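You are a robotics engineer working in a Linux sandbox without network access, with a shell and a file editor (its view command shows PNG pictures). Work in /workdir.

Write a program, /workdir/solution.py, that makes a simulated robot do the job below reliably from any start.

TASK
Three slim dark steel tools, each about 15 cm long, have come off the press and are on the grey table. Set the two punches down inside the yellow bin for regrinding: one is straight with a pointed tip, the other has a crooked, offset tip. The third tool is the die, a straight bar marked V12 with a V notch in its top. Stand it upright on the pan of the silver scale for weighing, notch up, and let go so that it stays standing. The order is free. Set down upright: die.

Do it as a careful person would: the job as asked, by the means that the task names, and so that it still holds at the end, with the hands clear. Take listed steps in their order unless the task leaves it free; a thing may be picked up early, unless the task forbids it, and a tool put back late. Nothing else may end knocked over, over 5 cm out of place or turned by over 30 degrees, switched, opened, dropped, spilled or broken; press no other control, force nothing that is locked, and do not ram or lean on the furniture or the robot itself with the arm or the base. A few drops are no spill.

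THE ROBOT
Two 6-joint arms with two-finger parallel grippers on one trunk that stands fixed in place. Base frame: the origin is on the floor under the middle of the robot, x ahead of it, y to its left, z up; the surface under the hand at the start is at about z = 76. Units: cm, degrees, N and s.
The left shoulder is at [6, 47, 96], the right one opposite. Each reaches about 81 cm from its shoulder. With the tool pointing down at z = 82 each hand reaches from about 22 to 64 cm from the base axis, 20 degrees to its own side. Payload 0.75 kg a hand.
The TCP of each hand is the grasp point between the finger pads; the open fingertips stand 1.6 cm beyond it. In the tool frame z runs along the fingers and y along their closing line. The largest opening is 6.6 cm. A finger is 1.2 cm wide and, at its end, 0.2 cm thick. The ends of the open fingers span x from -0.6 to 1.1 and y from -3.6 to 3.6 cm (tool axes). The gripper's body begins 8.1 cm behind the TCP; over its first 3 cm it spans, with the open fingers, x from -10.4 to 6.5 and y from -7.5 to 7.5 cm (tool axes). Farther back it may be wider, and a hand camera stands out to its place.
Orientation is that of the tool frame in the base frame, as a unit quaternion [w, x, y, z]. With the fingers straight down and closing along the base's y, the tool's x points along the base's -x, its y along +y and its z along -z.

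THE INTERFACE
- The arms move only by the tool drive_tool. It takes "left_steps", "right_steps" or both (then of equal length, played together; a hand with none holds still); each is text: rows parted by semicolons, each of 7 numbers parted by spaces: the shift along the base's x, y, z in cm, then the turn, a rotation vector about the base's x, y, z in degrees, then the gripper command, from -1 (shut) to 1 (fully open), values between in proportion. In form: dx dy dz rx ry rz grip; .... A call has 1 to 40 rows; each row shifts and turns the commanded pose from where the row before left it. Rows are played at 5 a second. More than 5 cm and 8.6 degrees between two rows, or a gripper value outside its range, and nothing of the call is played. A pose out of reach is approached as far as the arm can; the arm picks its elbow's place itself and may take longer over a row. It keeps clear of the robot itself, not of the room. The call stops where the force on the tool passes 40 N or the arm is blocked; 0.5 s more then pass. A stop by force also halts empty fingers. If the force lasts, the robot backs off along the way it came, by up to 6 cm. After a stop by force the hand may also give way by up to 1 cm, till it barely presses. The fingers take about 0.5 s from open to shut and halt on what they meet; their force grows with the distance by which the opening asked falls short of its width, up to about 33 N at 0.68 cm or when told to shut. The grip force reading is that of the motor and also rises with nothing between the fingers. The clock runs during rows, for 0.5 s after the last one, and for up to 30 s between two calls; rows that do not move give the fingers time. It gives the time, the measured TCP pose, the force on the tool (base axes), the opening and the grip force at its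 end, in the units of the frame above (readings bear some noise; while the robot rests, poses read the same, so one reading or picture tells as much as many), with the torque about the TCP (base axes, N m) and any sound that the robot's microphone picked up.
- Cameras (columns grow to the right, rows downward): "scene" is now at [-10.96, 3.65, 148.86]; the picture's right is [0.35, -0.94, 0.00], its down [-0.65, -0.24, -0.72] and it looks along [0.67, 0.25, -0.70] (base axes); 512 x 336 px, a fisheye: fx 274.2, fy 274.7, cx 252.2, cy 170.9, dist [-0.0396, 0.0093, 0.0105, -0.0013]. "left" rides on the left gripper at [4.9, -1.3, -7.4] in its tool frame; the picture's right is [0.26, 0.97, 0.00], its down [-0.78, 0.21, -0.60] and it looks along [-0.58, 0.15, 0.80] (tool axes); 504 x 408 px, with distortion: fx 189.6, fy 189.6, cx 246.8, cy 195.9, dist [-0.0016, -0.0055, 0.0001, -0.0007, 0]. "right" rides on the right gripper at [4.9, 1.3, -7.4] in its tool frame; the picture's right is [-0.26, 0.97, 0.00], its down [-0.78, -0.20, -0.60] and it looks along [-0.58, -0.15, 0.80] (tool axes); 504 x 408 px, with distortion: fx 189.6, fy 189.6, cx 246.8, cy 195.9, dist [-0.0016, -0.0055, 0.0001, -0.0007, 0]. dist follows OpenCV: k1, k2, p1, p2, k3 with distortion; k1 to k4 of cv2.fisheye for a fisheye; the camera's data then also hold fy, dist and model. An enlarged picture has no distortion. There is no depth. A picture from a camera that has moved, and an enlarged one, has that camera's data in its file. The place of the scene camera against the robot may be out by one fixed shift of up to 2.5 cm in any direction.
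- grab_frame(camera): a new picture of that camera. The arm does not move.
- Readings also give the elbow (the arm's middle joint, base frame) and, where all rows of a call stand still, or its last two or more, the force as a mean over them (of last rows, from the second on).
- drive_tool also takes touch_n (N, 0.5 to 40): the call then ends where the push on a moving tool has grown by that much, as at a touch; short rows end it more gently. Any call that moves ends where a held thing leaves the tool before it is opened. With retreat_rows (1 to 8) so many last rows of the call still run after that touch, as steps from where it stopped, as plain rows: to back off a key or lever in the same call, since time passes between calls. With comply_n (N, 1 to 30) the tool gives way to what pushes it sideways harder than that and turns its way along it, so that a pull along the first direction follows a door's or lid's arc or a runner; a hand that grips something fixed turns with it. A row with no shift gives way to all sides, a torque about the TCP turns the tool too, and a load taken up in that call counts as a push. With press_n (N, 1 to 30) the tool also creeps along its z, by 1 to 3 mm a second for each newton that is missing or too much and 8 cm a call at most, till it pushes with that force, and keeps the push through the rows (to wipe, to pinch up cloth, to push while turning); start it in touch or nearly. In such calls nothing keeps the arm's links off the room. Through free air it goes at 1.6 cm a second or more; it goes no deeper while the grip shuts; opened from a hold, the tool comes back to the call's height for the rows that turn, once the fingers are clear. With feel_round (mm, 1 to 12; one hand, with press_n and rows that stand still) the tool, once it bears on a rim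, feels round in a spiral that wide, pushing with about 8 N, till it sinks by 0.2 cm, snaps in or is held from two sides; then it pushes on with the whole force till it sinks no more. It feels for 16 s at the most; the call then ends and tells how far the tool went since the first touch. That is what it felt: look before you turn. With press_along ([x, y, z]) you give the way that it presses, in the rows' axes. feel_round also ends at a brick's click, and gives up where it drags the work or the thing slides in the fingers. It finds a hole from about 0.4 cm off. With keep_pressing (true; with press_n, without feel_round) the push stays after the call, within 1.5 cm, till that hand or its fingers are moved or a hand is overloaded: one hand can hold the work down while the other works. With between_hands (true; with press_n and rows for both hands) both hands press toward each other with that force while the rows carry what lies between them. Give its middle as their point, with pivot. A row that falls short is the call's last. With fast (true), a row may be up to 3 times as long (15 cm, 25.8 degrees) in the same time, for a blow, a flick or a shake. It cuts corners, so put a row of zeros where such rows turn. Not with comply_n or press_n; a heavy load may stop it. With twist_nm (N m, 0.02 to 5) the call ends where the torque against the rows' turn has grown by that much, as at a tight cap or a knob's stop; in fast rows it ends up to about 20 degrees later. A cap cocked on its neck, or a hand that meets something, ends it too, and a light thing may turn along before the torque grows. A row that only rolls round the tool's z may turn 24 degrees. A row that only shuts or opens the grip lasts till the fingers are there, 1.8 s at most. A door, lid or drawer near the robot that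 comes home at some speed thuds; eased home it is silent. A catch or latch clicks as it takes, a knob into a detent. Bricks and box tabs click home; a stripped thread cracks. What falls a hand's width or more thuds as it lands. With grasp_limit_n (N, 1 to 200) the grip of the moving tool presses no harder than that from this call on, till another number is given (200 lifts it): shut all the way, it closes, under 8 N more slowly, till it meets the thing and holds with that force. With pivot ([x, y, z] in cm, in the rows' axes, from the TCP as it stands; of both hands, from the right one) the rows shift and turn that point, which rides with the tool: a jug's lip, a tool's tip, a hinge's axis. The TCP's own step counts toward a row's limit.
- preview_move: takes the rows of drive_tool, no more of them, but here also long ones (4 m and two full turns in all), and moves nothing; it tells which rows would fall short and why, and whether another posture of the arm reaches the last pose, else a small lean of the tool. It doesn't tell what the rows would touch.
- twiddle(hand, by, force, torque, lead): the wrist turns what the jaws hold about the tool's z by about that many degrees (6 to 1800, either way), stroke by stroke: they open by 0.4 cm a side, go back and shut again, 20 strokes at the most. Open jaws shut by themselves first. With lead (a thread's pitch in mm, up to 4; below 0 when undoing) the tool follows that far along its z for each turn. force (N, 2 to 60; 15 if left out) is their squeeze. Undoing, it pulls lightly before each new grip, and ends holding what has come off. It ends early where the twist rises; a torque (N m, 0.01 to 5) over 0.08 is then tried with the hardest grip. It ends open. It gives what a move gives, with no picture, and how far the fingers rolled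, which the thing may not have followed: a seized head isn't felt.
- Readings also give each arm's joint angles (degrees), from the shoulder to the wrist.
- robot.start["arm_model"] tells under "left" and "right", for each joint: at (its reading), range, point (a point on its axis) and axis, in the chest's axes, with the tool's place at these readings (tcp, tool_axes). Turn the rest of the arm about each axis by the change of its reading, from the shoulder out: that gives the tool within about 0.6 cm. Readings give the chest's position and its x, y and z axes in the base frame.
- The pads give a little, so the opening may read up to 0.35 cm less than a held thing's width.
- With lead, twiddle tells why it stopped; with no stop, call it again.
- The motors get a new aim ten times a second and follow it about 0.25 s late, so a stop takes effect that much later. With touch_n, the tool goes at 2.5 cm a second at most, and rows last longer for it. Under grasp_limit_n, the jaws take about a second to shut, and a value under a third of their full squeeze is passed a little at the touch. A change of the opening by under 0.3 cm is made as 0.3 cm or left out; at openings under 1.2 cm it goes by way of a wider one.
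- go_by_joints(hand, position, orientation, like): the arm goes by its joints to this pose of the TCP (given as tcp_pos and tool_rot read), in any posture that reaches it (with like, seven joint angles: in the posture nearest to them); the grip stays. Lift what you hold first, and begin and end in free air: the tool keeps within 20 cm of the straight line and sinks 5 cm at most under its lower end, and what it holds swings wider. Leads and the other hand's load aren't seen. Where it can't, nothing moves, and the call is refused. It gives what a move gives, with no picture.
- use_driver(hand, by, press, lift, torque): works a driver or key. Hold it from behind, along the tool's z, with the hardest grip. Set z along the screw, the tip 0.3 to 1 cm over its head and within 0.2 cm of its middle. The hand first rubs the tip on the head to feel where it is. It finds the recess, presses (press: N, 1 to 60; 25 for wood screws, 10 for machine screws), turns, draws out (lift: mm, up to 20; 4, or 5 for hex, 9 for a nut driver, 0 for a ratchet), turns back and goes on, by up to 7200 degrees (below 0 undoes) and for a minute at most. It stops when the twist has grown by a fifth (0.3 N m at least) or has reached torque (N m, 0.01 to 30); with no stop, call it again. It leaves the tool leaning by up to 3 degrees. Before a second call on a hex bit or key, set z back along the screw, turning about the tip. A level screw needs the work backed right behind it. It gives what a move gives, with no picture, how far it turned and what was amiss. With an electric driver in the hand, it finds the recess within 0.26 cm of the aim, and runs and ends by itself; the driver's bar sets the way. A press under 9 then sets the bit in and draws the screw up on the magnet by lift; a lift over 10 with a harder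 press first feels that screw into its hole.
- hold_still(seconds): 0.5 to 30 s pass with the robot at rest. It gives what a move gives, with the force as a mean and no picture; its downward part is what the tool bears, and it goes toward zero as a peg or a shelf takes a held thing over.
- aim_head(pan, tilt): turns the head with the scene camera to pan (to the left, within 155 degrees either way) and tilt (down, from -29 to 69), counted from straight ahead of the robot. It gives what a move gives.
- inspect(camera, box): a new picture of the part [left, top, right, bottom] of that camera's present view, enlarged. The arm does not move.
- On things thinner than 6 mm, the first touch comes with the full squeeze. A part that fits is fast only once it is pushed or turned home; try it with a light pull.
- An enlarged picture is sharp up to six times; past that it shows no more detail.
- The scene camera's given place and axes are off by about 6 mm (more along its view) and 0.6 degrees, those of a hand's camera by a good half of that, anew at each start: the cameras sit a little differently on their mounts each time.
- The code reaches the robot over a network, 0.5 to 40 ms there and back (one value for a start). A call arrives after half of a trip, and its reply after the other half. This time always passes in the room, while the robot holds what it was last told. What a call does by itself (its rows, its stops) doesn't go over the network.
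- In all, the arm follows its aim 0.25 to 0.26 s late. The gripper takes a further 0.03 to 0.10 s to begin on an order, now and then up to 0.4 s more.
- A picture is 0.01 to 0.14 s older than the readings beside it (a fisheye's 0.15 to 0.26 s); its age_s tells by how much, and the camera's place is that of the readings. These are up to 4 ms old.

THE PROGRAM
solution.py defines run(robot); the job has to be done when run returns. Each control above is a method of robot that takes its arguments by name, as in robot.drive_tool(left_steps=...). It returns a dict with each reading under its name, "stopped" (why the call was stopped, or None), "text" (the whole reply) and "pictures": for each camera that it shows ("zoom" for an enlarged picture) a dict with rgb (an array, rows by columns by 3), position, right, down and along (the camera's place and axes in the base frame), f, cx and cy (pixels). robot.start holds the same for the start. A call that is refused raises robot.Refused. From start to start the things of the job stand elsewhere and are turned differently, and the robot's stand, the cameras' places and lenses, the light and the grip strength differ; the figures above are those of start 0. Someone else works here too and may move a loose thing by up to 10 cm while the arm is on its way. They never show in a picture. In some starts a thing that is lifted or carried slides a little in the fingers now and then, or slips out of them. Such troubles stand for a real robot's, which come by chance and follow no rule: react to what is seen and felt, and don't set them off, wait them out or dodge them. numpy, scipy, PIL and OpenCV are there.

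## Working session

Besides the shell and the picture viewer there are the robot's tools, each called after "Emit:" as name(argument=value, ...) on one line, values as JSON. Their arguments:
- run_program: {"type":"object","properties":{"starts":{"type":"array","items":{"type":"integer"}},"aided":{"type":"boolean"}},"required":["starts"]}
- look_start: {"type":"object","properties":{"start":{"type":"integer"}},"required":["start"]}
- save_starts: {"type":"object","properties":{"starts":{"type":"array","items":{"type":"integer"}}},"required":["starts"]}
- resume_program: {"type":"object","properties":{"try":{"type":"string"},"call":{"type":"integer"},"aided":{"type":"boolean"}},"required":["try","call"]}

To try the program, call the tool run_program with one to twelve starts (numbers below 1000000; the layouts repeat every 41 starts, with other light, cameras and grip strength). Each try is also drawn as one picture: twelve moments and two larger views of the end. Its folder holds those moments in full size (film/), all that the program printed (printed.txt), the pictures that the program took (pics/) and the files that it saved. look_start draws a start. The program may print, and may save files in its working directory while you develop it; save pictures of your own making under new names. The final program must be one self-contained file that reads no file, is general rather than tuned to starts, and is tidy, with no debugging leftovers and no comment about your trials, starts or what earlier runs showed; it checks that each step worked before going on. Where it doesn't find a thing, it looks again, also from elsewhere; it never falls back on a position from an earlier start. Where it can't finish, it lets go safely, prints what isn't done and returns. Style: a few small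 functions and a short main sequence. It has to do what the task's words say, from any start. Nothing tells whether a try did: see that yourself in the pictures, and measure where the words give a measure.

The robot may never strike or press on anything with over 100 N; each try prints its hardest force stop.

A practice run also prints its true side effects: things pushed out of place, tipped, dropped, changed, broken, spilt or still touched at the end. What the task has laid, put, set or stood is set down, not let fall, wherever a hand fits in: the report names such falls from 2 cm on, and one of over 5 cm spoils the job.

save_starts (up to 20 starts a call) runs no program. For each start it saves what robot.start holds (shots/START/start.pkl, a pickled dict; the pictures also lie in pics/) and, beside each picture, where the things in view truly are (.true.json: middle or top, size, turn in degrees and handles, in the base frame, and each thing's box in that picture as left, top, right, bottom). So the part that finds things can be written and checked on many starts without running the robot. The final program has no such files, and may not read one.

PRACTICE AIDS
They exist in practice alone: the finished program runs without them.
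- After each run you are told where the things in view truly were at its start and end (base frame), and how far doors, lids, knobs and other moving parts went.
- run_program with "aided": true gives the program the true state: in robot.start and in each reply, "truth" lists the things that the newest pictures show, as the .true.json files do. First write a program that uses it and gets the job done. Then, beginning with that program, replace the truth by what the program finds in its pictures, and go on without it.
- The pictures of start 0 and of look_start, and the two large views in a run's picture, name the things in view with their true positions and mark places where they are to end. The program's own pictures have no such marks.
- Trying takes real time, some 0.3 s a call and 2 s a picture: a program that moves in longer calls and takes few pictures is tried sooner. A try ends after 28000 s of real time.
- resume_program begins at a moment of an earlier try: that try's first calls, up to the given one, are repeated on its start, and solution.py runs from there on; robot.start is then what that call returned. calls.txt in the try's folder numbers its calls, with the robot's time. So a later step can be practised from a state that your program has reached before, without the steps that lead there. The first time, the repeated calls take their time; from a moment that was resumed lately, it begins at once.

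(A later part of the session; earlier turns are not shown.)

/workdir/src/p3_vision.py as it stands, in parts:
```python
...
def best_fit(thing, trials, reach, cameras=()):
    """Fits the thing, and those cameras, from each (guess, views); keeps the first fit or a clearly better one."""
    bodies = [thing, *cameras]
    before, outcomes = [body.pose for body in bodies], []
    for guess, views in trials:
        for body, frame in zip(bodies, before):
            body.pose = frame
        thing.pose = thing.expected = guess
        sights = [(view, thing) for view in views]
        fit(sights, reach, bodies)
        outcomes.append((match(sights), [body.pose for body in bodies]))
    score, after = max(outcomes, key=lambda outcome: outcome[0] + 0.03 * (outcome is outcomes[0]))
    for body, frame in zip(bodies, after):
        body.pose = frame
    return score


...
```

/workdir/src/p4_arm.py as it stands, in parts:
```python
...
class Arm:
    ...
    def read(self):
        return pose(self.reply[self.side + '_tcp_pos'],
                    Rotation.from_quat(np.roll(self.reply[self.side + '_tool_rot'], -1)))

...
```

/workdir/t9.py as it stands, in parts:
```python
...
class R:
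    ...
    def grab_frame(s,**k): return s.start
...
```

```bash
cd /workdir; grep -v '^\[.*\]     [lr] ' runs/010_start9/dbg.txt | cut -c1-220 | head -24; echo; grep -v '^\[.*\]     [lr] ' runs/010_start1/dbg.txt | cut -c1-240 | head -44
```

```text
[ 12   8.8] search_for True 0.73 bin at [36.7  4.7 76. ] az 173 lean 90.0 low 76.00 | TRUE [34.8, 5.2, 82.2] yaw -96.0 tilt 0 low 76.0 2.5s
[ 12   8.8] search_for True 0.68 scale at [ 64.6 -15.3  76. ] az -180 lean 90.0 low 77.30 | TRUE [64.8, -15.0, 77.8] yaw -90.0 tilt None low 0 2.4s
[ 16   8.8]   orient 0.62 0.74 0.73 0.47 0.68 0.83 head [-1.5  0.9 -0.8 -0.1 -0.1 -0.1] [ 0.  -0.3  0.   0.7 -1.3  0.6] [ 0.6 -0.1 -0.3  0.  -0.9 -0.1]
[ 25   8.8] search_for True 0.74 die at [ 46.1 -28.8  83.5] az 63 lean 0.0 low 76.00 ax [-0. -0.] | TRUE [45.6, -28.6, 83.5] yaw -21.0 tilt 0 low 76.0 8.2s
[ 25   8.8] search_for True 0.75 straight punch at [36.2 31.3 76.8] az 90 lean 90.0 low 76.00 | TRUE [36.0, 31.0, 76.7] yaw -90.0 tilt 90 low 76.0 3.0s
[ 25   8.8] search_for True 0.75 offset punch at [ 31.8 -14.1  76.7] az -89 lean 90.0 low 76.00 | TRUE [31.5, -14.0, 76.7] yaw -171.0 tilt 90 low 76.0 5.4s
[ 25   8.8] >> pick  right die  
[ 31  43.0]   orient 0.65 0.75 0.00 0.84 head [-1.4  0.8 -0.8  0.1 -0.1 -0.1] [-0.   0.   0.2  0.  -1.2  0.3]
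[ 31  43.0] look_at True 0.79 [0.35] die at [ 46.  -28.2  83.5] az 164 lean 0.0 low 76.00 ax [ 0. -0.] | TRUE [45.6, -28.6, 83.5] yaw -21.0 tilt 0 low 76.0 [ 0.  -0.1  0.   0.3 -1.4  0.7] 1.2s
[ 31  43.0] !! TROUBLE the die has been moved
[ 31  43.0] >> pick  right die  
[ 36  46.7]   orient 0.64 0.76 0.00 0.87 head [-1.5  0.9 -0.9  0.  -0.1  0. ] [-0.  -0.   0.3  0.2 -0.9  0.4]
[ 36  46.7] look_at True 0.81 [0.4] die at [ 45.9 -28.2  83.5] az -1 lean 0.0 low 76.00 ax [-0. -0.] | TRUE [45.6, -28.6, 83.5] yaw -21.0 tilt 0 low 76.0 [ 0.  -0.   0.2  0.4 -1.1  0.7] 1.2s
[ 36  46.7] !! TROUBLE the die has been moved
[ 36  46.7] >> pick  right die  
[ 41  50.7]   orient 0.64 0.75 0.00 0.88 head [-1.6  0.9 -0.9  0.1 -0.1  0. ] [ 0.  -0.   0.3  0.4 -0.8  0.5]
[ 41  50.7] look_at True 0.66 [0.52] die at [ 46.5 -28.7  83.5] az -75 lean 0.0 low 76.00 ax [-0.  0.] | TRUE [45.6, -28.6, 83.5] yaw -21.0 tilt 0 low 76.0 [-0.1  0.   0.4  0.2 -0.8  0.3] 1.1s
[ 41  50.7] !! TROUBLE the die has been moved
[ 41  50.7] >> pick  right die  
[ 46  55.8]   orient 0.61 0.80 0.50 0.76 head [-1.9  0.9 -0.9 -0.2 -0.1  0. ] [ 0.1  0.  -0.3  0.5 -1.  -0.4]
[ 46  55.8] look_at True 0.67 [0.6] die at [ 45.7 -28.7  83.5] az 64 lean 0.0 low 76.00 ax [-0. -0.] | TRUE [45.6, -28.6, 83.5] yaw -21.0 tilt 0 low 76.0 [ 0.1 -0.   0.3  0.  -0.4 -0.1] 1.2s
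[ 46  55.8] !! TROUBLE the die has been moved
[ 46  55.8] >> pick  right die  
[ 51  61.9]   orient 0.65 0.76 0.00 0.85 head [-1.6  0.9 -0.9  0.1 -0.1 -0.1] [-0.1  0.1  0.2  0.1 -1.2  0.4]

[ 12   8.7] search_for True 0.81 bin at [42.2 11.  76. ] az -88 lean 90.0 low 76.00 | TRUE [43.4, 9.7, 82.2] yaw 2.0 tilt 0 low 76.0 2.3s
[ 12   8.7] search_for True 0.61 scale at [ 61.6 -13.7  76. ] az -180 lean 90.0 low 77.30 | TRUE [64.8, -15.0, 77.8] yaw -90.0 tilt None low 0 2.2s
[ 16   8.7]   orient 0.70 0.84 0.72 0.32 0.73 0.81 head [ 0.9  0.5  0.7 -0.4 -0.4 -0. ] [ 0.1 -0.7  0.4  4.6 -0.6  3.3] [-0.7  0.6  0.4  3.   2.6  1.3]
[ 25   8.7] search_for True 0.81 die at [ 38.4 -24.2  83.5] az -122 lean 0.0 low 76.00 ax [0. 0.] | TRUE [37.8, -25.3, 83.5] yaw 141.0 tilt 0 low 76.0 7.9s
[ 25   8.7] search_for True 0.79 straight punch at [36.2 32.5 76.8] az 90 lean 90.0 low 76.00 | TRUE [36.0, 31.0, 76.7] yaw -90.0 tilt 90 low 76.0 2.9s
[ 25   8.7] search_for True 0.76 offset punch at [ 31.9 -12.8  76.8] az -89 lean 90.0 low 76.00 | TRUE [31.5, -14.0, 76.7] yaw -171.0 tilt 90 low 76.0 5.5s
[ 25   8.7] >> pick  right die  
[ 31  42.0]   orient 0.71 0.85 0.71 0.78 head [ 0.7  0.7  0.7 -0.5 -0.3  0.3] [ 0.1 -0.1  0.3  3.3 -1.  -1. ]
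[ 31  42.0] look_at True 0.79 [0.78] die at [ 38.3 -24.   83.5] az -127 lean 0.0 low 76.00 ax [0. 0.] | TRUE [37.8, -25.3, 83.5] yaw 141.0 tilt 0 low 76.0 [ 0.2  0.1  0.7  2.9 -0.8 -1.1] 1.2s
[ 36  46.2]   orient 0.71 0.85 0.67 0.74 head [ 0.7  1.1  0.7 -0.5 -0.4  0. ] [ 0.1 -0.   0.1  2.6 -0.3 -1.9]
[ 36  46.2] look_at True 0.80 [0.8] die at [ 38.2 -23.9  83.5] az -131 lean 0.0 low 76.00 ax [0. 0.] | TRUE [37.8, -25.3, 83.5] yaw 141.0 tilt 0 low 76.0 [ 0.3  0.2  0.3  2.3 -0.2 -2.2] 1.3s
[ 40  54.2] >> stand_on_pan  right
[ 40  54.2] >> carry_to_pan  right left
[ 46  67.5]   orient 0.72 0.84 0.53 0.38 head [ 0.4  0.7  0.7 -0.5 -0.4  0.1] [ 0.2  0.2 -0.1  5.1  1.   2. ]
[ 50  67.5]   orient 0.71 0.86 0.00 0.62 0.38 0.37 head [ 0.9  0.5  0.7 -0.6 -0.4  0.1] [-0.4  0.2  0.2  1.4  1.  -0.5] [ 0.2 -0.   0.5  5.9  0.1  2.2]
[ 51  67.5] look_at_load 0.79 0.78 [0.81, 0.57, 0.64] die at [ 66.6 -13.3  88.4] az -163 lean 8.6 low 80.83 ax [-8.6 -0.9] | TRUE [65.2, -14.3, 89.5] yaw 111.0 tilt 4 low 81.9 [-0.2  0.1 -0.   0.8 -0.7  1.9] [-0.1  0.   0.8  6.2 -0.1  2.1] 
[ 56  71.9]   orient 0.71 0.85 0.00 0.72 0.41 0.40 head [ 0.5  0.   0.4 -0.6 -0.6  0.3] [-0.4  0.1  0.5  1.7  1.8  0.5] [ 0.5  0.  -0.2  2.8  0.2  0.6]
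[ 57  71.9] look_at_load 0.81 0.73 [0.72, 0.64, 0.73] die at [ 63.4 -14.   87.8] az -162 lean 4.6 low 80.24 ax [4.6 0. ] | TRUE [62.0, -14.5, 87.8] yaw 112.0 tilt 5 low 80.1 [-0.7 -0.3  0.4  1.5 -0.4  1.3] [0.6 0.7 0.3 0.8 0.4 1.3] 2.0s
[ 62  76.8]   orient 0.72 0.86 0.00 0.68 0.44 0.63 head [ 0.  -0.9 -0.  -0.4 -1.   0.4] [-0.1 -0.4  0.4  1.3  1.2  0.1] [0.2 0.5 0.3 0.8 0.4 1.3]
[ 63  76.8] look_at_load 0.77 0.79 [0.74, 0.65, 0.57] die at [ 65.2 -14.2  87.3] az -163 lean 0.4 low 79.80 ax [ 0.2 -0.3] | TRUE [63.8, -14.7, 87.1] yaw 111.0 tilt 1 low 79.6 [-0.4 -0.6  0.4  1.7  0.   1.3] [0.5 0.6 0.3 0.7 0.5 1.4] 2.0s
[ 68  80.8]   orient 0.71 0.86 0.00 0.71 0.45 0.62 head [-0.1 -0.9 -0.  -0.4 -1.1  0.4] [ 0.  -0.6  0.3  1.3  1.6 -0.1] [0.1 0.6 0.3 0.8 0.3 1.4]
[ 69  80.8] look_at_load 0.80 0.83 [0.74, 0.67, 0.64] die at [ 65.3 -14.3  85.6] az -162 lean 0.5 low 78.10 ax [-0.5  0. ] | TRUE [63.9, -14.7, 85.6] yaw 111.0 tilt 1 low 78.1 [-0.4 -0.6  0.3  1.4 -0.   1. ] [0.4 0.6 0.3 0.8 0.3 1.4] 2.1s
[ 74  84.3]   orient 0.71 0.86 0.00 0.72 0.45 0.63 head [-0.  -0.9  0.  -0.4 -1.   0.4] [ 0.  -0.6  0.3  1.2  1.8  0. ] [0.1 0.6 0.3 0.8 0.4 1.4]
[ 75  84.3] look_at_load 0.81 0.85 [0.73, 0.68, 0.67] die at [ 65.2 -14.4  85.2] az -162 lean 0.3 low 77.72 ax [-0.3  0.1] | TRUE [63.8, -14.8, 85.3] yaw 111.0 tilt 0 low 77.8 [-0.4 -0.6  0.3  1.3  0.   1.1] [0.4 0.6 0.4 0.8 0.3 1.4] 2.2s
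[ 76  87.3] >> let_go right  
[ 78  91.9] >> die_on_pan  die
[ 82 104.2] search_for True 0.81 die at [ 64.9 -14.3  85.3] az -161 lean 0.0 low 77.79 ax [-0.  0.] | TRUE [63.7, -14.7, 85.3] yaw 111.0 tilt 0 low 77.8 0.9s
[ 82 104.2] >> pick  left straight punch  
[ 87 112.0]   orient 0.73 0.86 0.71 0.05 head [ 0.  -0.6 -0.1 -0.4 -1.1  0.1] [ 0.1 -0.1 -0.1  1.7 -0.7  0.7]
[ 87 112.0] look_at True 0.61 [0.61] straight punch at [36.6 31.6 76.7] az 91 lean 90.0 low 76.00 | TRUE [36.0, 31.0, 76.7] yaw -90.0 tilt 90 low 76.0 [ 0.1 -0.   0.3  2.2 -0.6  0.7] 1.3s
[ 91 115.5]   orient 0.73 0.86 0.76 0.00 head [ 0.  -0.5 -0.1 -0.3 -1.1 -0.1] [-0.  -0.   0.2  1.4 -0.2  2. ]
[ 91 115.5] look_at True 0.72 [0.73] straight punch at [36.5 31.4 76.7] az 76 lean 90.0 low 76.00 | TRUE [36.0, 31.0, 76.7] yaw -90.0 tilt 90 low 76.0 [  1.1  -0.3   0.2   1.4  -0.3 -13.9] 1.2s
[ 95 125.4] >> lay_in_bin  left
[ 96 127.9] !! TROUBLE the straight punch left the fingers
[ 96 127.9] >> punch_in_bin  straight punch
[102 139.1]   orient 0.73 0.86 0.08 0.10 head [-1.8 -2.4 -0.1 -0.4 -1.1 -0.1] [ -0.4   0.5   1.   -6.9  -7.3 -11.7]
[102 139.1] look_in_bin 3.0
[111 146.9] search_for True 0.75 straight punch at [35.4 28.8 76.7] az 59 lean 90.0 low 76.00 | TRUE [37.0, 30.4, 76.7] yaw -94.0 tilt 90 low 76.0 3.2s
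[111 146.9] >> pick  left straight punch  
[116 159.0]   orient 0.73 0.84 0.36 0.00 head [-2.8 -2.4 -0.  -0.4 -1.   0.1] [  0.5  -0.   -0.    1.3  -0.6 -13.5]
[116 159.0] look_at True 0.69 [0.71] straight punch at [38.  30.4 76.7] az 42 lean 90.0 low 76.00 | TRUE [37.0, 30.4, 76.7] yaw -94.0 tilt 90 low 76.0 [  0.6   0.1   0.2  -0.1  -1.4 -16.5] 1.0s
[116 159.0] !! TROUBLE the straight punch has been moved
[116 159.0] >> pick  left straight punch  
[121 165.0]   orient 0.73 0.84 0.44 0.00 head [-3.6 -1.3 -0.1 -0.3 -1.1  0.1] [  0.1  -0.6  -0.2   1.9   0.3 -14. ]
```

```bash
cd /workdir && f(){ grep -v '  orient' runs/$1/dbg.txt | cut -c1-215; }; f 010_start1 | grep -n -B12 -A3 'left the fingers' | head -18; echo; f 010_start9 | grep -B16 -A2 'left the fingers' | head -20; grep -h 'left the\|leaves\|stopped' runs/010_start9/calls.txt | head -3
```

```text
42-[ 82 104.2] >> pick  left straight punch  
43-[ 83 106.9]     l 3 d [0. 0. 0. 0. 0. 0.] at [ 31.9  46.  106.2] q [110.   1.  89.   0.] F [10. -1.  3.] w 5.4 0.1  
44-[ 84 112.0]     l 23 d [  4.2 -11.  -16.6 -15.1 -10.6 -89.3] at [35.7 35.2 90.2] q [125.  27.  56. -98.] F [ 2. -1.  7.] w 5.4 0.1  
45-[ 87 112.0] look_at True 0.61 [0.61] straight punch at [36.6 31.6 76.7] az 91 lean 90.0 low 76.00 | TRUE [36.0, 31.0, 76.7] yaw -90.0 tilt 90 low 76.0 [ 0.1 -0.   0.3  2.2 -0.6  0.7] 1.3s
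46-[ 88 115.5]     l 8 d [ 0.7 -0.4 -7.7 -0.3 -0.5  1.1] at [36.6 34.8 82.5] q [ 128.   34.   42. -107.] F [2. 1. 7.] w 5.4 0.0  
47-[ 91 115.5] look_at True 0.72 [0.73] straight punch at [36.5 31.4 76.7] az 76 lean 90.0 low 76.00 | TRUE [36.0, 31.0, 76.7] yaw -90.0 tilt 90 low 76.0 [  1.1  -0.3   0.2   1.4  -0.3 -13.9] 1.2s
48-[ 92 118.1]     l 4 d [-0.4 -0.  -2.7  0.6 -0.7 -0.3] at [36.1 34.7 79.9] q [ 131.   38.   36. -112.] F [3. 1. 6.] w 5.4 0.1  
49-[ 93 122.0]     l 20 d [ 0.   0.  -2.9  0.   0.   0. ] at [36.2 34.6 77.9] q [ 131.   41.   33. -116.] F [-2.  2.  1.] w 5.36 0.0 STOP stopped in row 17 (left hand): the force on the tool changed by as much as was a
50-[ 94 123.3]     l 3 d [0. 0. 0. 0. 0. 0.] at [36.2 34.6 77.9] q [ 131.   41.   33. -117.] F [-8.  0.  0.] w 2.28 28.4  
51-[ 95 125.4]     l 8 d [0.  0.  5.5 0.  0.  0. ] at [35.7 34.8 82.3] q [ 130.   32.   42. -106.] F [ -1.  -0. -16.] w 2.28 27.8  
52-[ 95 125.4] >> lay_in_bin  left
53-[ 96 127.9]     l 39 d [  4.7 -23.7  18.5  13.4 -12.3  -5.9] at [36.  34.6 87.7] q [126.  28.  51. -99.] F [ 1. -2.  0.] w 0.0 21.8 STOP stopped in row 4 (left hand): the held thing left the tool; the commanded pose
54:[ 96 127.9] !! TROUBLE the straight punch left the fingers
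55-[ 96 127.9] >> punch_in_bin  straight punch
56-[ 97 129.4]     l 3 d [0. 0. 0. 0. 0. 0.] at [36.  34.6 87.7] q [126.  28.  51. -98.] F [6. 1. 0.] w 6.6 0.1  
57-[ 98 138.0]     l 40 d [  3.1 -21.9  13.1  16.2  18.3 150.6] at [ 39.   12.6 100.6] q [ 59.  15.  99. 100.] F [-14.  12.  -4.] w 6.6 0.1  

[ 66  78.1] !! TROUBLE the die has been moved
[ 66  78.1] >> die_on_pan  die
[ 67  83.7]     r 20 d [ -7.3 -17.2   7.9 -10.1  33.   -4.4] at [ 32.  -46.6 105.1] q [110.  -1.  90.   1.] F [ 4.  2. -3.] w 6.6 0.1  
[ 69  83.7] search_for False 0.50 die none 0.9s
[ 69  83.7] >> pick  left straight punch  
[ 70  86.7]     l 3 d [0. 0. 0. 0. 0. 0.] at [ 32.   47.5 106.4] q [109.   2.  90.  -3.] F [ 4. -0.  3.] w 5.41 0.0  
[ 71  92.2]     l 25 d [  3.9 -12.9 -16.4 -15.  -10.3 -89.6] at [35.9 34.8 90.5] q [124.  24.  56. -94.] F [ 2. -1.  5.] w 5.41 0.1  
[ 74  92.2] look_at True 0.63 [0.62] straight punch at [36.  31.5 76.8] az 90 lean 90.0 low 76.00 | TRUE [36.0, 31.0, 76.7] yaw -90.0 tilt 90 low 76.0 [-0.1  0.2 -0.1  0.2 -0.   1. ] 1.3s
[ 75  95.8]     l 8 d [ 0.2 -0.3 -7.6 -0.1 -1.3 -0.2] at [36.1 34.6 82.8] q [ 130.   32.   41. -105.] F [3. 1. 6.] w 5.41 0.2  
[ 78  95.8] look_at True 0.75 [0.73] straight punch at [35.4 30.7 76.8] az 100 lean 90.0 low 76.00 | TRUE [36.0, 31.0, 76.7] yaw -90.0 tilt 90 low 76.0 [-1.3 -0.5  0.3  0.6 -0.2 10.5] 1.2s
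[ 79  98.7]     l 5 d [ 0.1 -0.3 -3.  -0.3  0.4  0.4] at [36.2 34.3 79.7] q [ 130.   36.   36. -110.] F [3. 1. 6.] w 5.41 0.1  
[ 80 102.6]     l 19 d [ 0.   0.  -2.7  0.   0.   0. ] at [36.3 34.3 77.8] q [ 130.   39.   33. -113.] F [0. 1. 0.] w 5.46 0.7 STOP stopped in row 17 (left hand): the force on the tool changed by as much as was aske
[ 81 103.9]     l 3 d [0. 0. 0. 0. 0. 0.] at [36.3 34.2 77.9] q [ 130.   39.   33. -114.] F [ 1. -1.  1.] w 2.31 20.7  
[ 82 106.0]     l 8 d [0.  0.  5.5 0.  0.  0. ] at [35.7 34.4 82.3] q [ 129.   31.   41. -103.] F [ -0.  -0. -14.] w 2.31 21.2  
[ 82 106.0] >> lay_in_bin  left
[ 83 115.4]     l 40 d [ -3.8 -21.   18.4   9.6   0.2  19. ] at [ 31.6  14.7 101.6] q [ 95.   7.  72. -32.] F [-1. -1.  0.] w 0.0 15.8 STOP stopped in row 39 (left hand): the held thing left the tool; the commanded 
[ 83 115.4] !! TROUBLE the straight punch left the fingers
[ 83 115.4] >> punch_in_bin  straight punch
[ 84 116.9]     l 3 d [0. 0. 0. 0. 0. 0.] at [ 31.6  14.7 101.6] q [ 95.   7.  72. -32.] F [ 3. -4.  4.] w 6.58 0.0  
```

View /workdir/runs/010_start9/film.png

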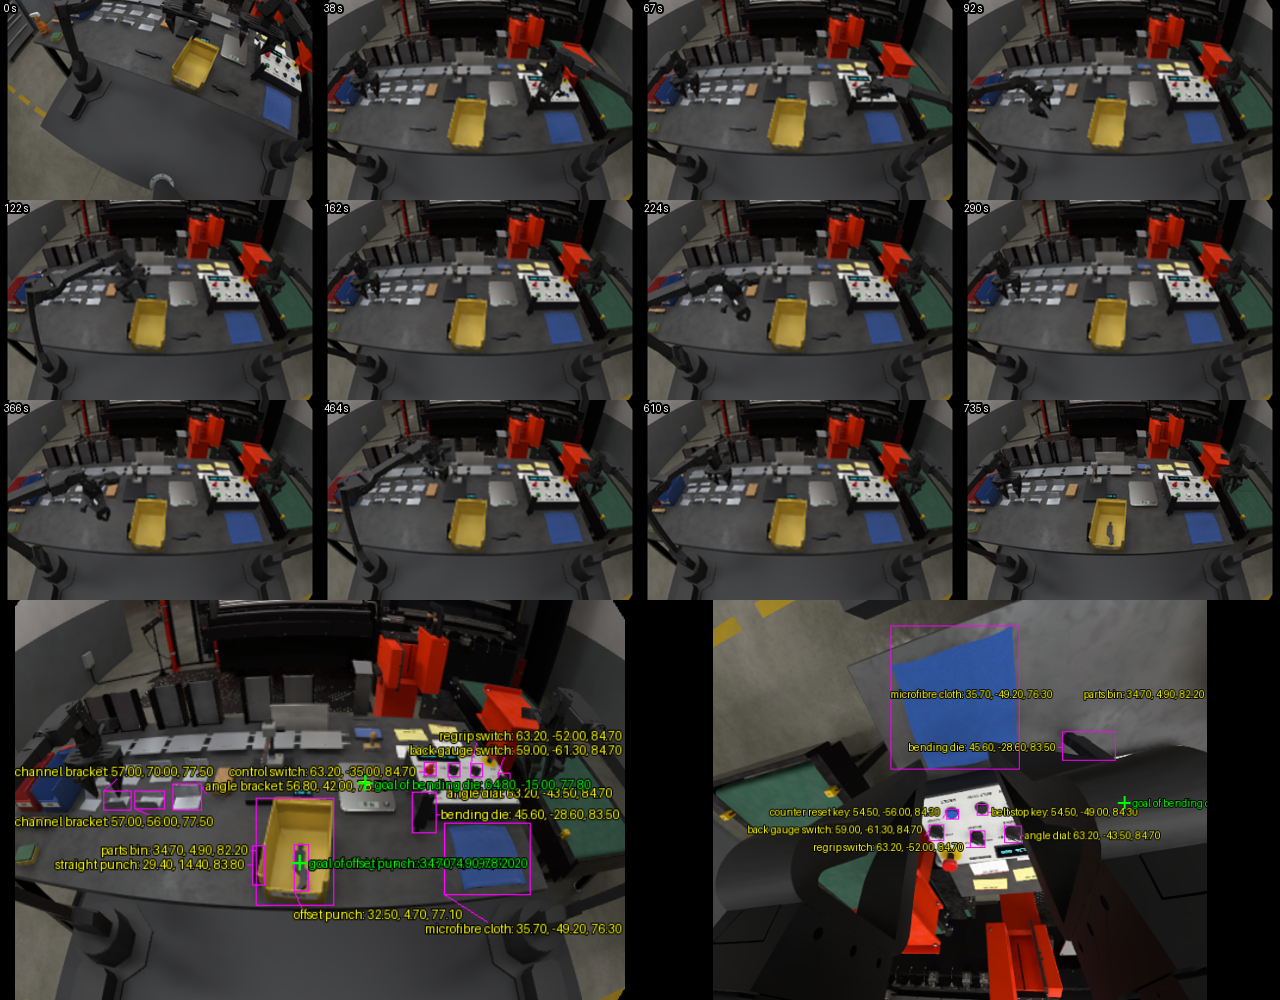

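```bash
cd /workdir && python3 - <<'EOF'
def sub(path, old, new):
    s=open(path).read(); assert s.count(old)==1,(path,old[:50],s.count(old)); open(path,'w').write(s.replace(old,new))
sub('src/p3_vision.py','''        body.pose = frame
    return score
''','''        body.pose = frame
    thing.expected = thing.pose
    return score
''')
EOF
cat > solution.py <<'EOF'
import numpy as np, cv2
def run(robot):
    ims=[]
    def snap(o):
        p=robot.grab_frame(camera='left'); T=[t for t in p['truth'] if t['name']=='straight punch']
        ims.append(p['pictures']['left']['rgb'][40:340,100:400,::-1])
        print(o['time_s'],o['left_tcp_pos'],o['left_grip_width'],o['left_grip_force'],[(t['centre'],t['tilt']) for t in T],o['stopped'])
    snap(robot.start)
    for d,n in [(0.7,8),(1.3,2),(1.3,2),(1.3,2),(2,2),(2,3),(0,10),(0,20),(0,20)]:
        snap(robot.drive_tool(left_steps=';'.join([f'0 0 {d} 0 0 0 -1']*n)))
    cv2.imwrite('m.jpg',np.clip(np.vstack([np.hstack(ims[:5]),np.hstack(ims[5:])])*1.8,0,255).astype(np.uint8))
EOF
```

```text
(no output)
```

Emit:
resume_program(try="010_start1", call=94, aided=true)

```text
start 1: the program ran to its end; ended at 143 s after 19 calls; force stops 0; side effects: none; picture: runs/011_start1/film.png
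truly, at the start (base frame, cm): straight punch middle [36.0, 31.0, 76.7], turned -90.0 degrees; parts bin middle [43.4, 9.7, 82.2], turned 2.0 degrees; offset punch middle [31.5, -14.0, 76.7], turned -171.0 degrees; bending die middle [37.8, -25.3, 83.5], turned 141.0 degrees; parts scale pan top [64.8, -15.0, 77.8], turned -90.0 degrees; parts scale tare button middle [54.4, -20.5, 77.9], slid to -0.0 (shut 0.0, open 0.2); bend key middle [54.5, -35.0, 84.3], slid to -0.0 (shut 0.0, open 0.5)
truly, at the end (base frame, cm): straight punch middle [37.1, 30.2, 76.7], turned -107.0 degrees; parts bin middle [43.4, 9.7, 82.2], turned 2.0 degrees; offset punch middle [31.5, -14.0, 76.7], turned -171.0 degrees; bending die middle [63.7, -14.7, 85.3], turned 111.0 degrees; parts scale pan top [64.8, -15.0, 77.8], turned -90.0 degrees; microfibre cloth middle [35.7, -49.2, 76.3], its own corners [[24.8, -37.9, 76.3], [24.3, -59.4, 76.4], [45.9, -60.0, 76.3], [46.4, -38.6, 76.4]], 100% lying open; angle bracket middle [56.8, 42.0, 78.7], turned -87.0 degrees; belt stop key middle [54.5, -49.0, 84.3], slid to -0.0 (shut 0.0, open 0.5); belt run key middle [54.5, -42.0, 84.3], slid to -0.0 (shut 0.0, open 0.5); counter reset key middle [54.5, -56.0, 84.3], slid to -0.0 (shut 0.0, open 0.5); bend key middle [54.5, -35.0, 84.3], slid to -0.0 (shut 0.0, open 0.5); sanding block middle [65.0, 30.5, 77.5], turned -2.0 degrees; channel bracket middle [57.0, 56.0, 77.5], turned -93.0 degrees; back gauge switch middle [59.0, -61.3, 84.7], turned to -45.0 degrees (shut -45.0, open 45.0); angle dial middle [63.2, -43.5, 84.7], turned to -50.0 degrees (shut -50.0, open 50.0); regrip switch middle [63.2, -52.0, 84.7], turned to -45.0 degrees (shut -45.0, open 45.0)
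truly, parts that move: parts scale tare button slides from 0 (shut) to 2 (open) mm: -0 at the start, -0 to -0 on the way, -0 at the end; bend key slides from 0 (shut) to 5 (open) mm: -0 at the start, -0 to -0 on the way, -0 at the end; belt stop key slides from 0 (shut) to 5 (open) mm: -0 at the start, -0 to -0 on the way, -0 at the end; control switch turns from -45 (shut) to 45 (open) degrees: 45 at the start, 45 to 45 on the way, 45 at the end; angle dial turns from -50 (shut) to 50 (open) degrees: -50 at the start, -50 to -50 on the way, -50 at the end; regrip switch turns from -45 (shut) to 45 (open) degrees: -45 at the start, -45 to -45 on the way, -45 at the end; back gauge switch turns from -45 (shut) to 45 (open) degrees: -45 at the start, -45 to -45 on the way, -45 at the end; gauge slider slides from 0 (shut) to 98 (open) mm: 0 at the start, 0 to 0 on the way, 0 at the end
123.3 [36.23, 34.63, 77.92] 2.28 27.7 [([36.0, 31.0, 76.8], 90)] None
125.5 [35.66, 34.76, 82.35] 2.28 27.4 [([35.5, 31.2, 81.1], 91)] None
127.0 [35.77, 34.69, 85.25] 0.0 22.6 [([37.1, 30.2, 76.7], 90)] stopped in row 2 (left hand): the held thing left the tool; the commanded pose is now the measured one
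128.0 [35.38, 34.73, 87.12] 0.0 22.2 [([37.1, 30.2, 76.7], 90)] None
128.9 [35.51, 34.71, 89.64] 0.0 21.9 [([37.1, 30.2, 76.7], 90)] None
129.8 [35.8, 34.63, 93.52] 0.0 21.5 [([37.1, 30.2, 76.7], 90)] None
131.0 [36.05, 34.72, 99.68] 0.0 21.7 [([37.1, 30.2, 76.7], 90)] None
133.5 [36.07, 34.7, 99.77] 0.0 22.1 [([37.1, 30.2, 76.7], 90)] None
138.0 [36.15, 34.72, 99.92] 0.0 21.7 [([37.1, 30.2, 76.7], 90)] None
142.6 [36.13, 34.73, 99.99] 0.0 21.8 [([37.1, 30.2, 76.7], 90)] None
```

Emit:
resume_program(try="010_start9", call=81, aided=true)

```text
start 9: the program ran to its end; ended at 123 s after 19 calls; force stops 0; side effects: punch is still touched; picture: runs/012_start9/film.png
truly, at the start (base frame, cm): straight punch middle [36.0, 31.0, 76.7], turned -90.0 degrees; parts bin middle [34.8, 5.2, 82.2], turned -96.0 degrees; offset punch middle [31.5, -14.0, 76.7], turned -171.0 degrees; bending die middle [45.6, -28.6, 83.5], turned -21.0 degrees; parts scale pan top [64.8, -15.0, 77.8], turned -90.0 degrees; parts scale tare button middle [54.4, -20.5, 77.9], slid to -0.0 (shut 0.0, open 0.2)
truly, at the end (base frame, cm): straight punch middle [36.4, 30.9, 99.3], turned 137.0 degrees; parts bin middle [34.8, 5.2, 82.2], turned -96.0 degrees; offset punch middle [31.5, -14.0, 76.7], turned -171.0 degrees; bending die middle [45.6, -28.6, 83.5], turned -21.0 degrees; parts scale pan top [64.8, -15.0, 77.8], turned -90.0 degrees; microfibre cloth middle [35.7, -49.2, 76.3], its own corners [[24.8, -37.9, 76.3], [24.3, -59.4, 76.4], [45.9, -60.0, 76.3], [46.4, -38.6, 76.4]], 100% lying open; belt stop key middle [54.5, -49.0, 84.3], slid to -0.0 (shut 0.0, open 0.5); belt run key middle [54.5, -42.0, 84.3], slid to -0.0 (shut 0.0, open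 0.5); counter reset key middle [54.5, -56.0, 84.3], slid to -0.0 (shut 0.0, open 0.5); angle bracket middle [56.8, 42.0, 78.7], turned -87.0 degrees; bend key middle [54.5, -35.0, 84.3], slid to -0.0 (shut 0.0, open 0.5); sanding block middle [65.0, 30.5, 77.5], turned -2.0 degrees; back gauge switch middle [59.0, -61.3, 84.7], turned to -45.0 degrees (shut -45.0, open 45.0); angle dial middle [63.2, -43.5, 84.7], turned to -50.0 degrees (shut -50.0, open 50.0); regrip switch middle [63.2, -52.0, 84.7], turned to -45.0 degrees (shut -45.0, open 45.0); channel bracket middle [57.0, 56.0, 77.5], turned -93.0 degrees
truly, parts that move: parts scale tare button slides from 0 (shut) to 2 (open) mm: -0 at the start, -0 to -0 on the way, -0 at the end; bend key slides from 0 (shut) to 5 (open) mm: -0 at the start, -0 to -0 on the way, -0 at the end; belt run key slides from 0 (shut) to 5 (open) mm: -0 at the start, -0 to -0 on the way, -0 at the end; belt stop key slides from 0 (shut) to 5 (open) mm: -0 at the start, -0 to -0 on the way, -0 at the end; control switch turns from -45 (shut) to 45 (open) degrees: 45 at the start, 45 to 45 on the way, 45 at the end; angle dial turns from -50 (shut) to 50 (open) degrees: -50 at the start, -50 to -50 on the way, -50 at the end; counter reset key slides from 0 (shut) to 5 (open) mm: -0 at the start, -0 to -0 on the way, -0 at the end; regrip switch turns from -45 (shut) to 45 (open) degrees: -45 at the start, -45 to -45 on the way, -45 at the end
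103.9 [36.26, 34.23, 77.87] 2.31 20.5 [([36.1, 30.9, 76.8], 90)] None
106.1 [35.72, 34.4, 82.38] 2.31 20.7 [([35.6, 31.1, 81.2], 90)] None
107.0 [35.75, 34.37, 84.9] 2.31 21.5 [([35.6, 31.1, 83.8], 90)] None
108.0 [35.9, 34.4, 87.52] 2.31 20.7 [([35.8, 31.1, 86.4], 91)] None
109.0 [35.91, 34.4, 90.07] 2.31 21.1 [([35.8, 31.1, 88.9], 91)] None
109.9 [36.3, 34.3, 93.99] 2.31 21.1 [([36.2, 31.0, 92.8], 91)] None
111.1 [36.44, 34.2, 100.09] 2.31 20.8 [([36.3, 30.9, 98.9], 91)] None
113.6 [36.45, 34.22, 100.24] 2.31 21.1 [([36.4, 30.9, 99.1], 91)] None
118.2 [36.48, 34.19, 100.39] 2.31 21.6 [([36.4, 30.9, 99.2], 91)] None
122.8 [36.5, 34.19, 100.5] 2.31 21.0 [([36.4, 30.9, 99.3], 91)] None
```

```bash
cd /workdir
f(){ grep -v '  orient' runs/$1/dbg.txt | cut -c1-205; }; f 010_start0 | awk '/pick  right offset/{p=1} p' | head -34; echo; f 010_start14 | awk '/lay_in_bin  right/{p=1} p' | head -12
```

```text
[101 133.9] >> pick  right offset punch  
[102 146.5]     l 36 d [ -3.6  37.3   8.4  -3.6 -15.6 -40.1] at [ 32.6  46.3 106.6] q [106.  -5.  93.  16.] F [11. -1.  3.] w 6.61 0.1  
[103 147.9]     r 3 d [0. 0. 0. 0. 0. 0.] at [ 31.9 -46.5 108.1] q [107.  -1.  92.   1.] F [ 3. -0.  3.] w 5.4 0.0  
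[104 154.2]     r 29 d [  6.3  28.7 -18.7  23.6 -10.   90. ] at [ 38.2 -17.8  89.9] q [111.  35.  46. -82.] F [2. 2. 6.] w 5.4 0.0  
[107 154.2] look_at True 0.68 [0.57] offset punch at [ 35.3 -14.1  76.7] az -83 lean 90.0 low 76.00 | TRUE [36.5, -14.0, 76.7] yaw -171.0 tilt 90 low 76.0 [ 0.1 -0.1  0.3  0.6  4.2  4.9] 1.3s
[108 157.8]     r 8 d [-1.6  0.6 -7.4 -1.5 -3.6  2. ] at [ 36.6 -17.3  82.4] q [118.  44.  31. -95.] F [4. 1. 7.] w 5.4 0.1  
[111 157.8] look_at True 0.68 [0.64] offset punch at [ 35.4 -13.7  76.7] az -71 lean 90.0 low 76.00 | TRUE [36.5, -14.0, 76.7] yaw -171.0 tilt 90 low 76.0 [ 0.2  0.4  0.4 -0.6  2.5 17.3] 1.5s
[112 160.7]     r 4 d [ 0.6  0.3 -2.7 -0.3  1.8 -0.7] at [ 36.6 -17.2  79.3] q [116.  47.  30. -98.] F [-10.  -6.   7.] w 5.4 0.1  
[113 161.7]     r 2 d [ 0.5  0.1  0.1  0.5 -0.5 -0.4] at [ 37.2 -17.   79.5] q [116.  48.  30. -98.] F [-8. -5.  5.] w 5.4 0.1  
[114 165.2]     r 17 d [ 0.   0.  -2.5  0.   0.   0. ] at [ 37.3 -17.   77.9] q [ 116.   50.   28. -102.] F [-6. -4.  1.] w 5.38 0.1 STOP stopped in row 14 (right hand): the force on the tool changed by as
[115 166.5]     r 3 d [0. 0. 0. 0. 0. 0.] at [ 37.3 -17.1  77.9] q [ 115.   50.   29. -100.] F [-7. -3. -0.] w 1.76 33.2  
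[116 168.7]     r 8 d [0.  0.  5.5 0.  0.  0. ] at [ 36.7 -17.5  81.7] q [115.  40.  35. -90.] F [ -1.  -1. -15.] w 1.76 33.6  
[116 168.7] >> lay_in_bin  right
[117 176.7]     r 34 d [  0.6  22.5  18.9   3.  -45.   40.4] at [ 38.2   5.5 101.5] q [ 72.  -1.  41. -84.] F [-12. -18.  -6.] w 1.76 32.9  
[122 176.7] look_at_load 0.31 0.39 [0.32, 0.26] offset punch at [35.8  6.6 99.8] az -32 lean 77.6 low 97.01 | TRUE [36.9, 7.5, 99.0] yaw -161.0 tilt 74 low 95.2 [  0.7  -0.4   0.1 -12.1  -2.5  11.2] 1.8s
[123 188.1]     r 40 d [  -5.    -1.6   -0.6   56.3   59.  -154.7] at [ 33.2   4.3 100.7] q [ 21.  -3. 101.  96.] F [ 0. -0. -2.] w 1.76 33.1  
[124 191.5]     r 14 d [ -3.    1.5 -18.5 -12.9   6.2   3.3] at [30.   5.5 83.1] q [29. -3. 93. 96.] F [2. 6. 3.] w 1.76 33.1  
[125 192.8]     r 4 d [ 1.3 -0.6 -0.9  2.4 -1.1 -0.3] at [30.5  5.  81. ] q [38. -2. 85. 96.] F [11. 33.  2.] w 1.76 32.7  
[126 194.0]     r 3 d [ 0.9 -0.2  0.7  1.4 -1.   0. ] at [31.7  4.5 81.1] q [40. -3. 83. 94.] F [ 9. 22. -5.] w 1.76 33.0  
[127 194.9]     r 2 d [-0.   0.2  0.7  0.7 -0.5  0.1] at [31.9  4.5 81.1] q [40. -3. 83. 95.] F [14. 35. -4.] w 1.76 33.5  
[128 195.9]     r 2 d [-0.2  0.2  0.7  0.6 -0.2  0.2] at [31.9  4.5 81.2] q [41. -3. 82. 95.] F [ 12.  24. -11.] w 1.76 33.1  
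[132 195.9] look_at_load 0.47 0.50 [0.47, 0.21] offset punch at [34.8  4.9 81.1] az 167 lean 85.1 low 79.67 | TRUE [34.5, 3.8, 79.2] yaw -21.0 tilt 77 low 76.7 [-0.   0.1  0.1  7.1 -3.7 14.2] 1.4s
[133 198.8]     r 8 d [-0.7 -0.3 -2.7  2.8  3.4  0.6] at [31.8  4.4 81.2] q [42. -2. 81. 94.] F [-12. -25.  -4.] w 1.76 33.0 STOP stopped in row 3 (right hand): the force on the tool passed its limit at 40
[134 200.3]     r 5 d [-0.4 -0.2 -2.2  1.8  2.5  0.4] at [31.7  4.9 81.3] q [46. -0. 76. 93.] F [12. 24. 17.] w 1.76 33.1  
[135 201.9]     r 5 d [-0.4 -0.6 -2.3 -0.9  2.   0.3] at [31.5  5.  81.3] q [46.  1. 76. 93.] F [-6. -9. 27.] w 1.76 32.9  
[136 202.9]     r 5 d [-0.3 -0.6 -2.3 -1.6  1.1  0.3] at [31.5  5.  81.4] q [46.  1. 76. 93.] F [ -7. -13.  -1.] w 1.76 32.7 STOP stopped in row 3 (right hand): the force on the tool passed its limit at 40
[140 202.9] look_at_load 0.51 0.47 [0.58, 0.18] offset punch at [34.2  5.3 82.2] az 167 lean 83.2 low 80.55 | TRUE [34.1, 4.6, 79.3] yaw -33.0 tilt 73 low 76.4 [-0.2  0.1 -0.1  7.5 -5.1 13.4] 1.5s
[140 202.9] !! TROUBLE the offset punch is not down in the bin
[140 202.9] >> lay_in_bin  right
[141 210.1]     r 40 d [  5.4  -0.7  19.7 -25.5 -60.4  96.8] at [36.4  3.5 98.5] q [38.  1. 86. 76.] F [-3. -4. -4.] w 1.76 32.9 STOP stopped in row 21 (right hand): the force on the tool passed its limit 
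[142 211.4]     r 40 d [  0.6   0.9   2.6 -12.7 -43.7  69.7] at [36.4  3.5 97.7] q [42.  1. 83. 76.] F [5. 7. 5.] w 1.76 33.1 STOP stopped in row 4 (right hand): the force on the tool passed its limit at 4
[143 214.2]     r 40 d [  0.3   0.5   3.3  -0.6 -20.5  40.7] at [36.5  3.7 98.2] q [41.  1. 83. 75.] F [ 7. 12.  4.] w 1.76 33.0 STOP stopped in row 11 (right hand): the force on the tool passed its limit 
[143 214.2] !! TROUBLE the right arm was stopped on its way
[143 214.2] >> lay_in_bin  right

[211 309.2] >> lay_in_bin  right
[212 318.5]     r 40 d [-12.2  18.1  21.    0.5  12.5 -29.2] at [ 29.2   2.3 102.8] q [63. 13. 74.  0.] F [ -6. -14.  -5.] w 1.78 23.6  
[213 322.1]     r 15 d [  3.6   7.9   0.   13.    6.3 -62.2] at [ 32.6  10.5 102.5] q [ 45. -10.  66.  76.] F [-10. -25. -11.] w 1.78 23.6  
[218 322.1] look_at_load 0.43 0.48 [0.48, 0.09] offset punch at [ 36.1  11.9 102.7] az 176 lean 80.5 low 100.34 | TRUE [35.8, 12.0, 102.0] yaw -91.0 tilt 89 low 100.3 [-0.2  0.4  0.1 -0.   0.4 -0.6] 1.5s
[219 325.7]     r 40 d [  1.8  -2.8  -1.6 -35.9 -84.8 131.4] at [32.8 10.7 97.6] q [ 58. -12.  52.  79.] F [ -7. -22.  -9.] w 1.78 24.3 STOP stopped in row 4 (right hand): the force on the tool passed its 
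[220 334.3]     r 40 d [ -0.4  -0.9   3.3  -7.4 -37.3  70. ] at [32.6 10.  99.5] q [ 56.  11.  56. -18.] F [ -5.  -9. -10.] w 1.78 24.1  
[221 342.9]     r 40 d [  3.3  -2.7   0.  -28.3 -46.2  61. ] at [ 36.    7.6 101.4] q [ 48.  -2.  66. -92.] F [-10. -18.  -8.] w 1.78 23.8  
[222 347.4]     r 20 d [  0.    0.  -15.9 -10.1   5.5   0. ] at [35.9  8.1 87.4] q [ 52.  -2.  60. -92.] F [ 5. 12. 11.] w 1.78 24.3  
[223 348.9]     r 5 d [-0.4 -0.2 -2.2  0.9 -1.1 -0.8] at [35.5  7.3 84. ] q [ 58.  -3.  54. -90.] F [3. 7. 3.] w 1.78 24.2  
[224 349.9]     r 2 d [-0.   0.5  0.5  1.2 -0.8 -0.2] at [35.4  7.5 84. ] q [ 58.  -4.  53. -89.] F [ 1. -1.  1.] w 1.78 23.4  
[225 350.8]     r 2 d [ 0.   0.3  0.5  0.8 -0.4  0.4] at [35.3  7.6 84. ] q [ 59.  -4.  53. -89.] F [ -5. -10.  -1.] w 1.78 24.2  
[226 351.9]     r 2 d [ 0.1  0.2  0.5  0.6 -0.3  0.3] at [35.2  7.7 84. ] q [ 58.  -4.  53. -90.] F [ -8. -13.  -5.] w 1.78 23.6  
```

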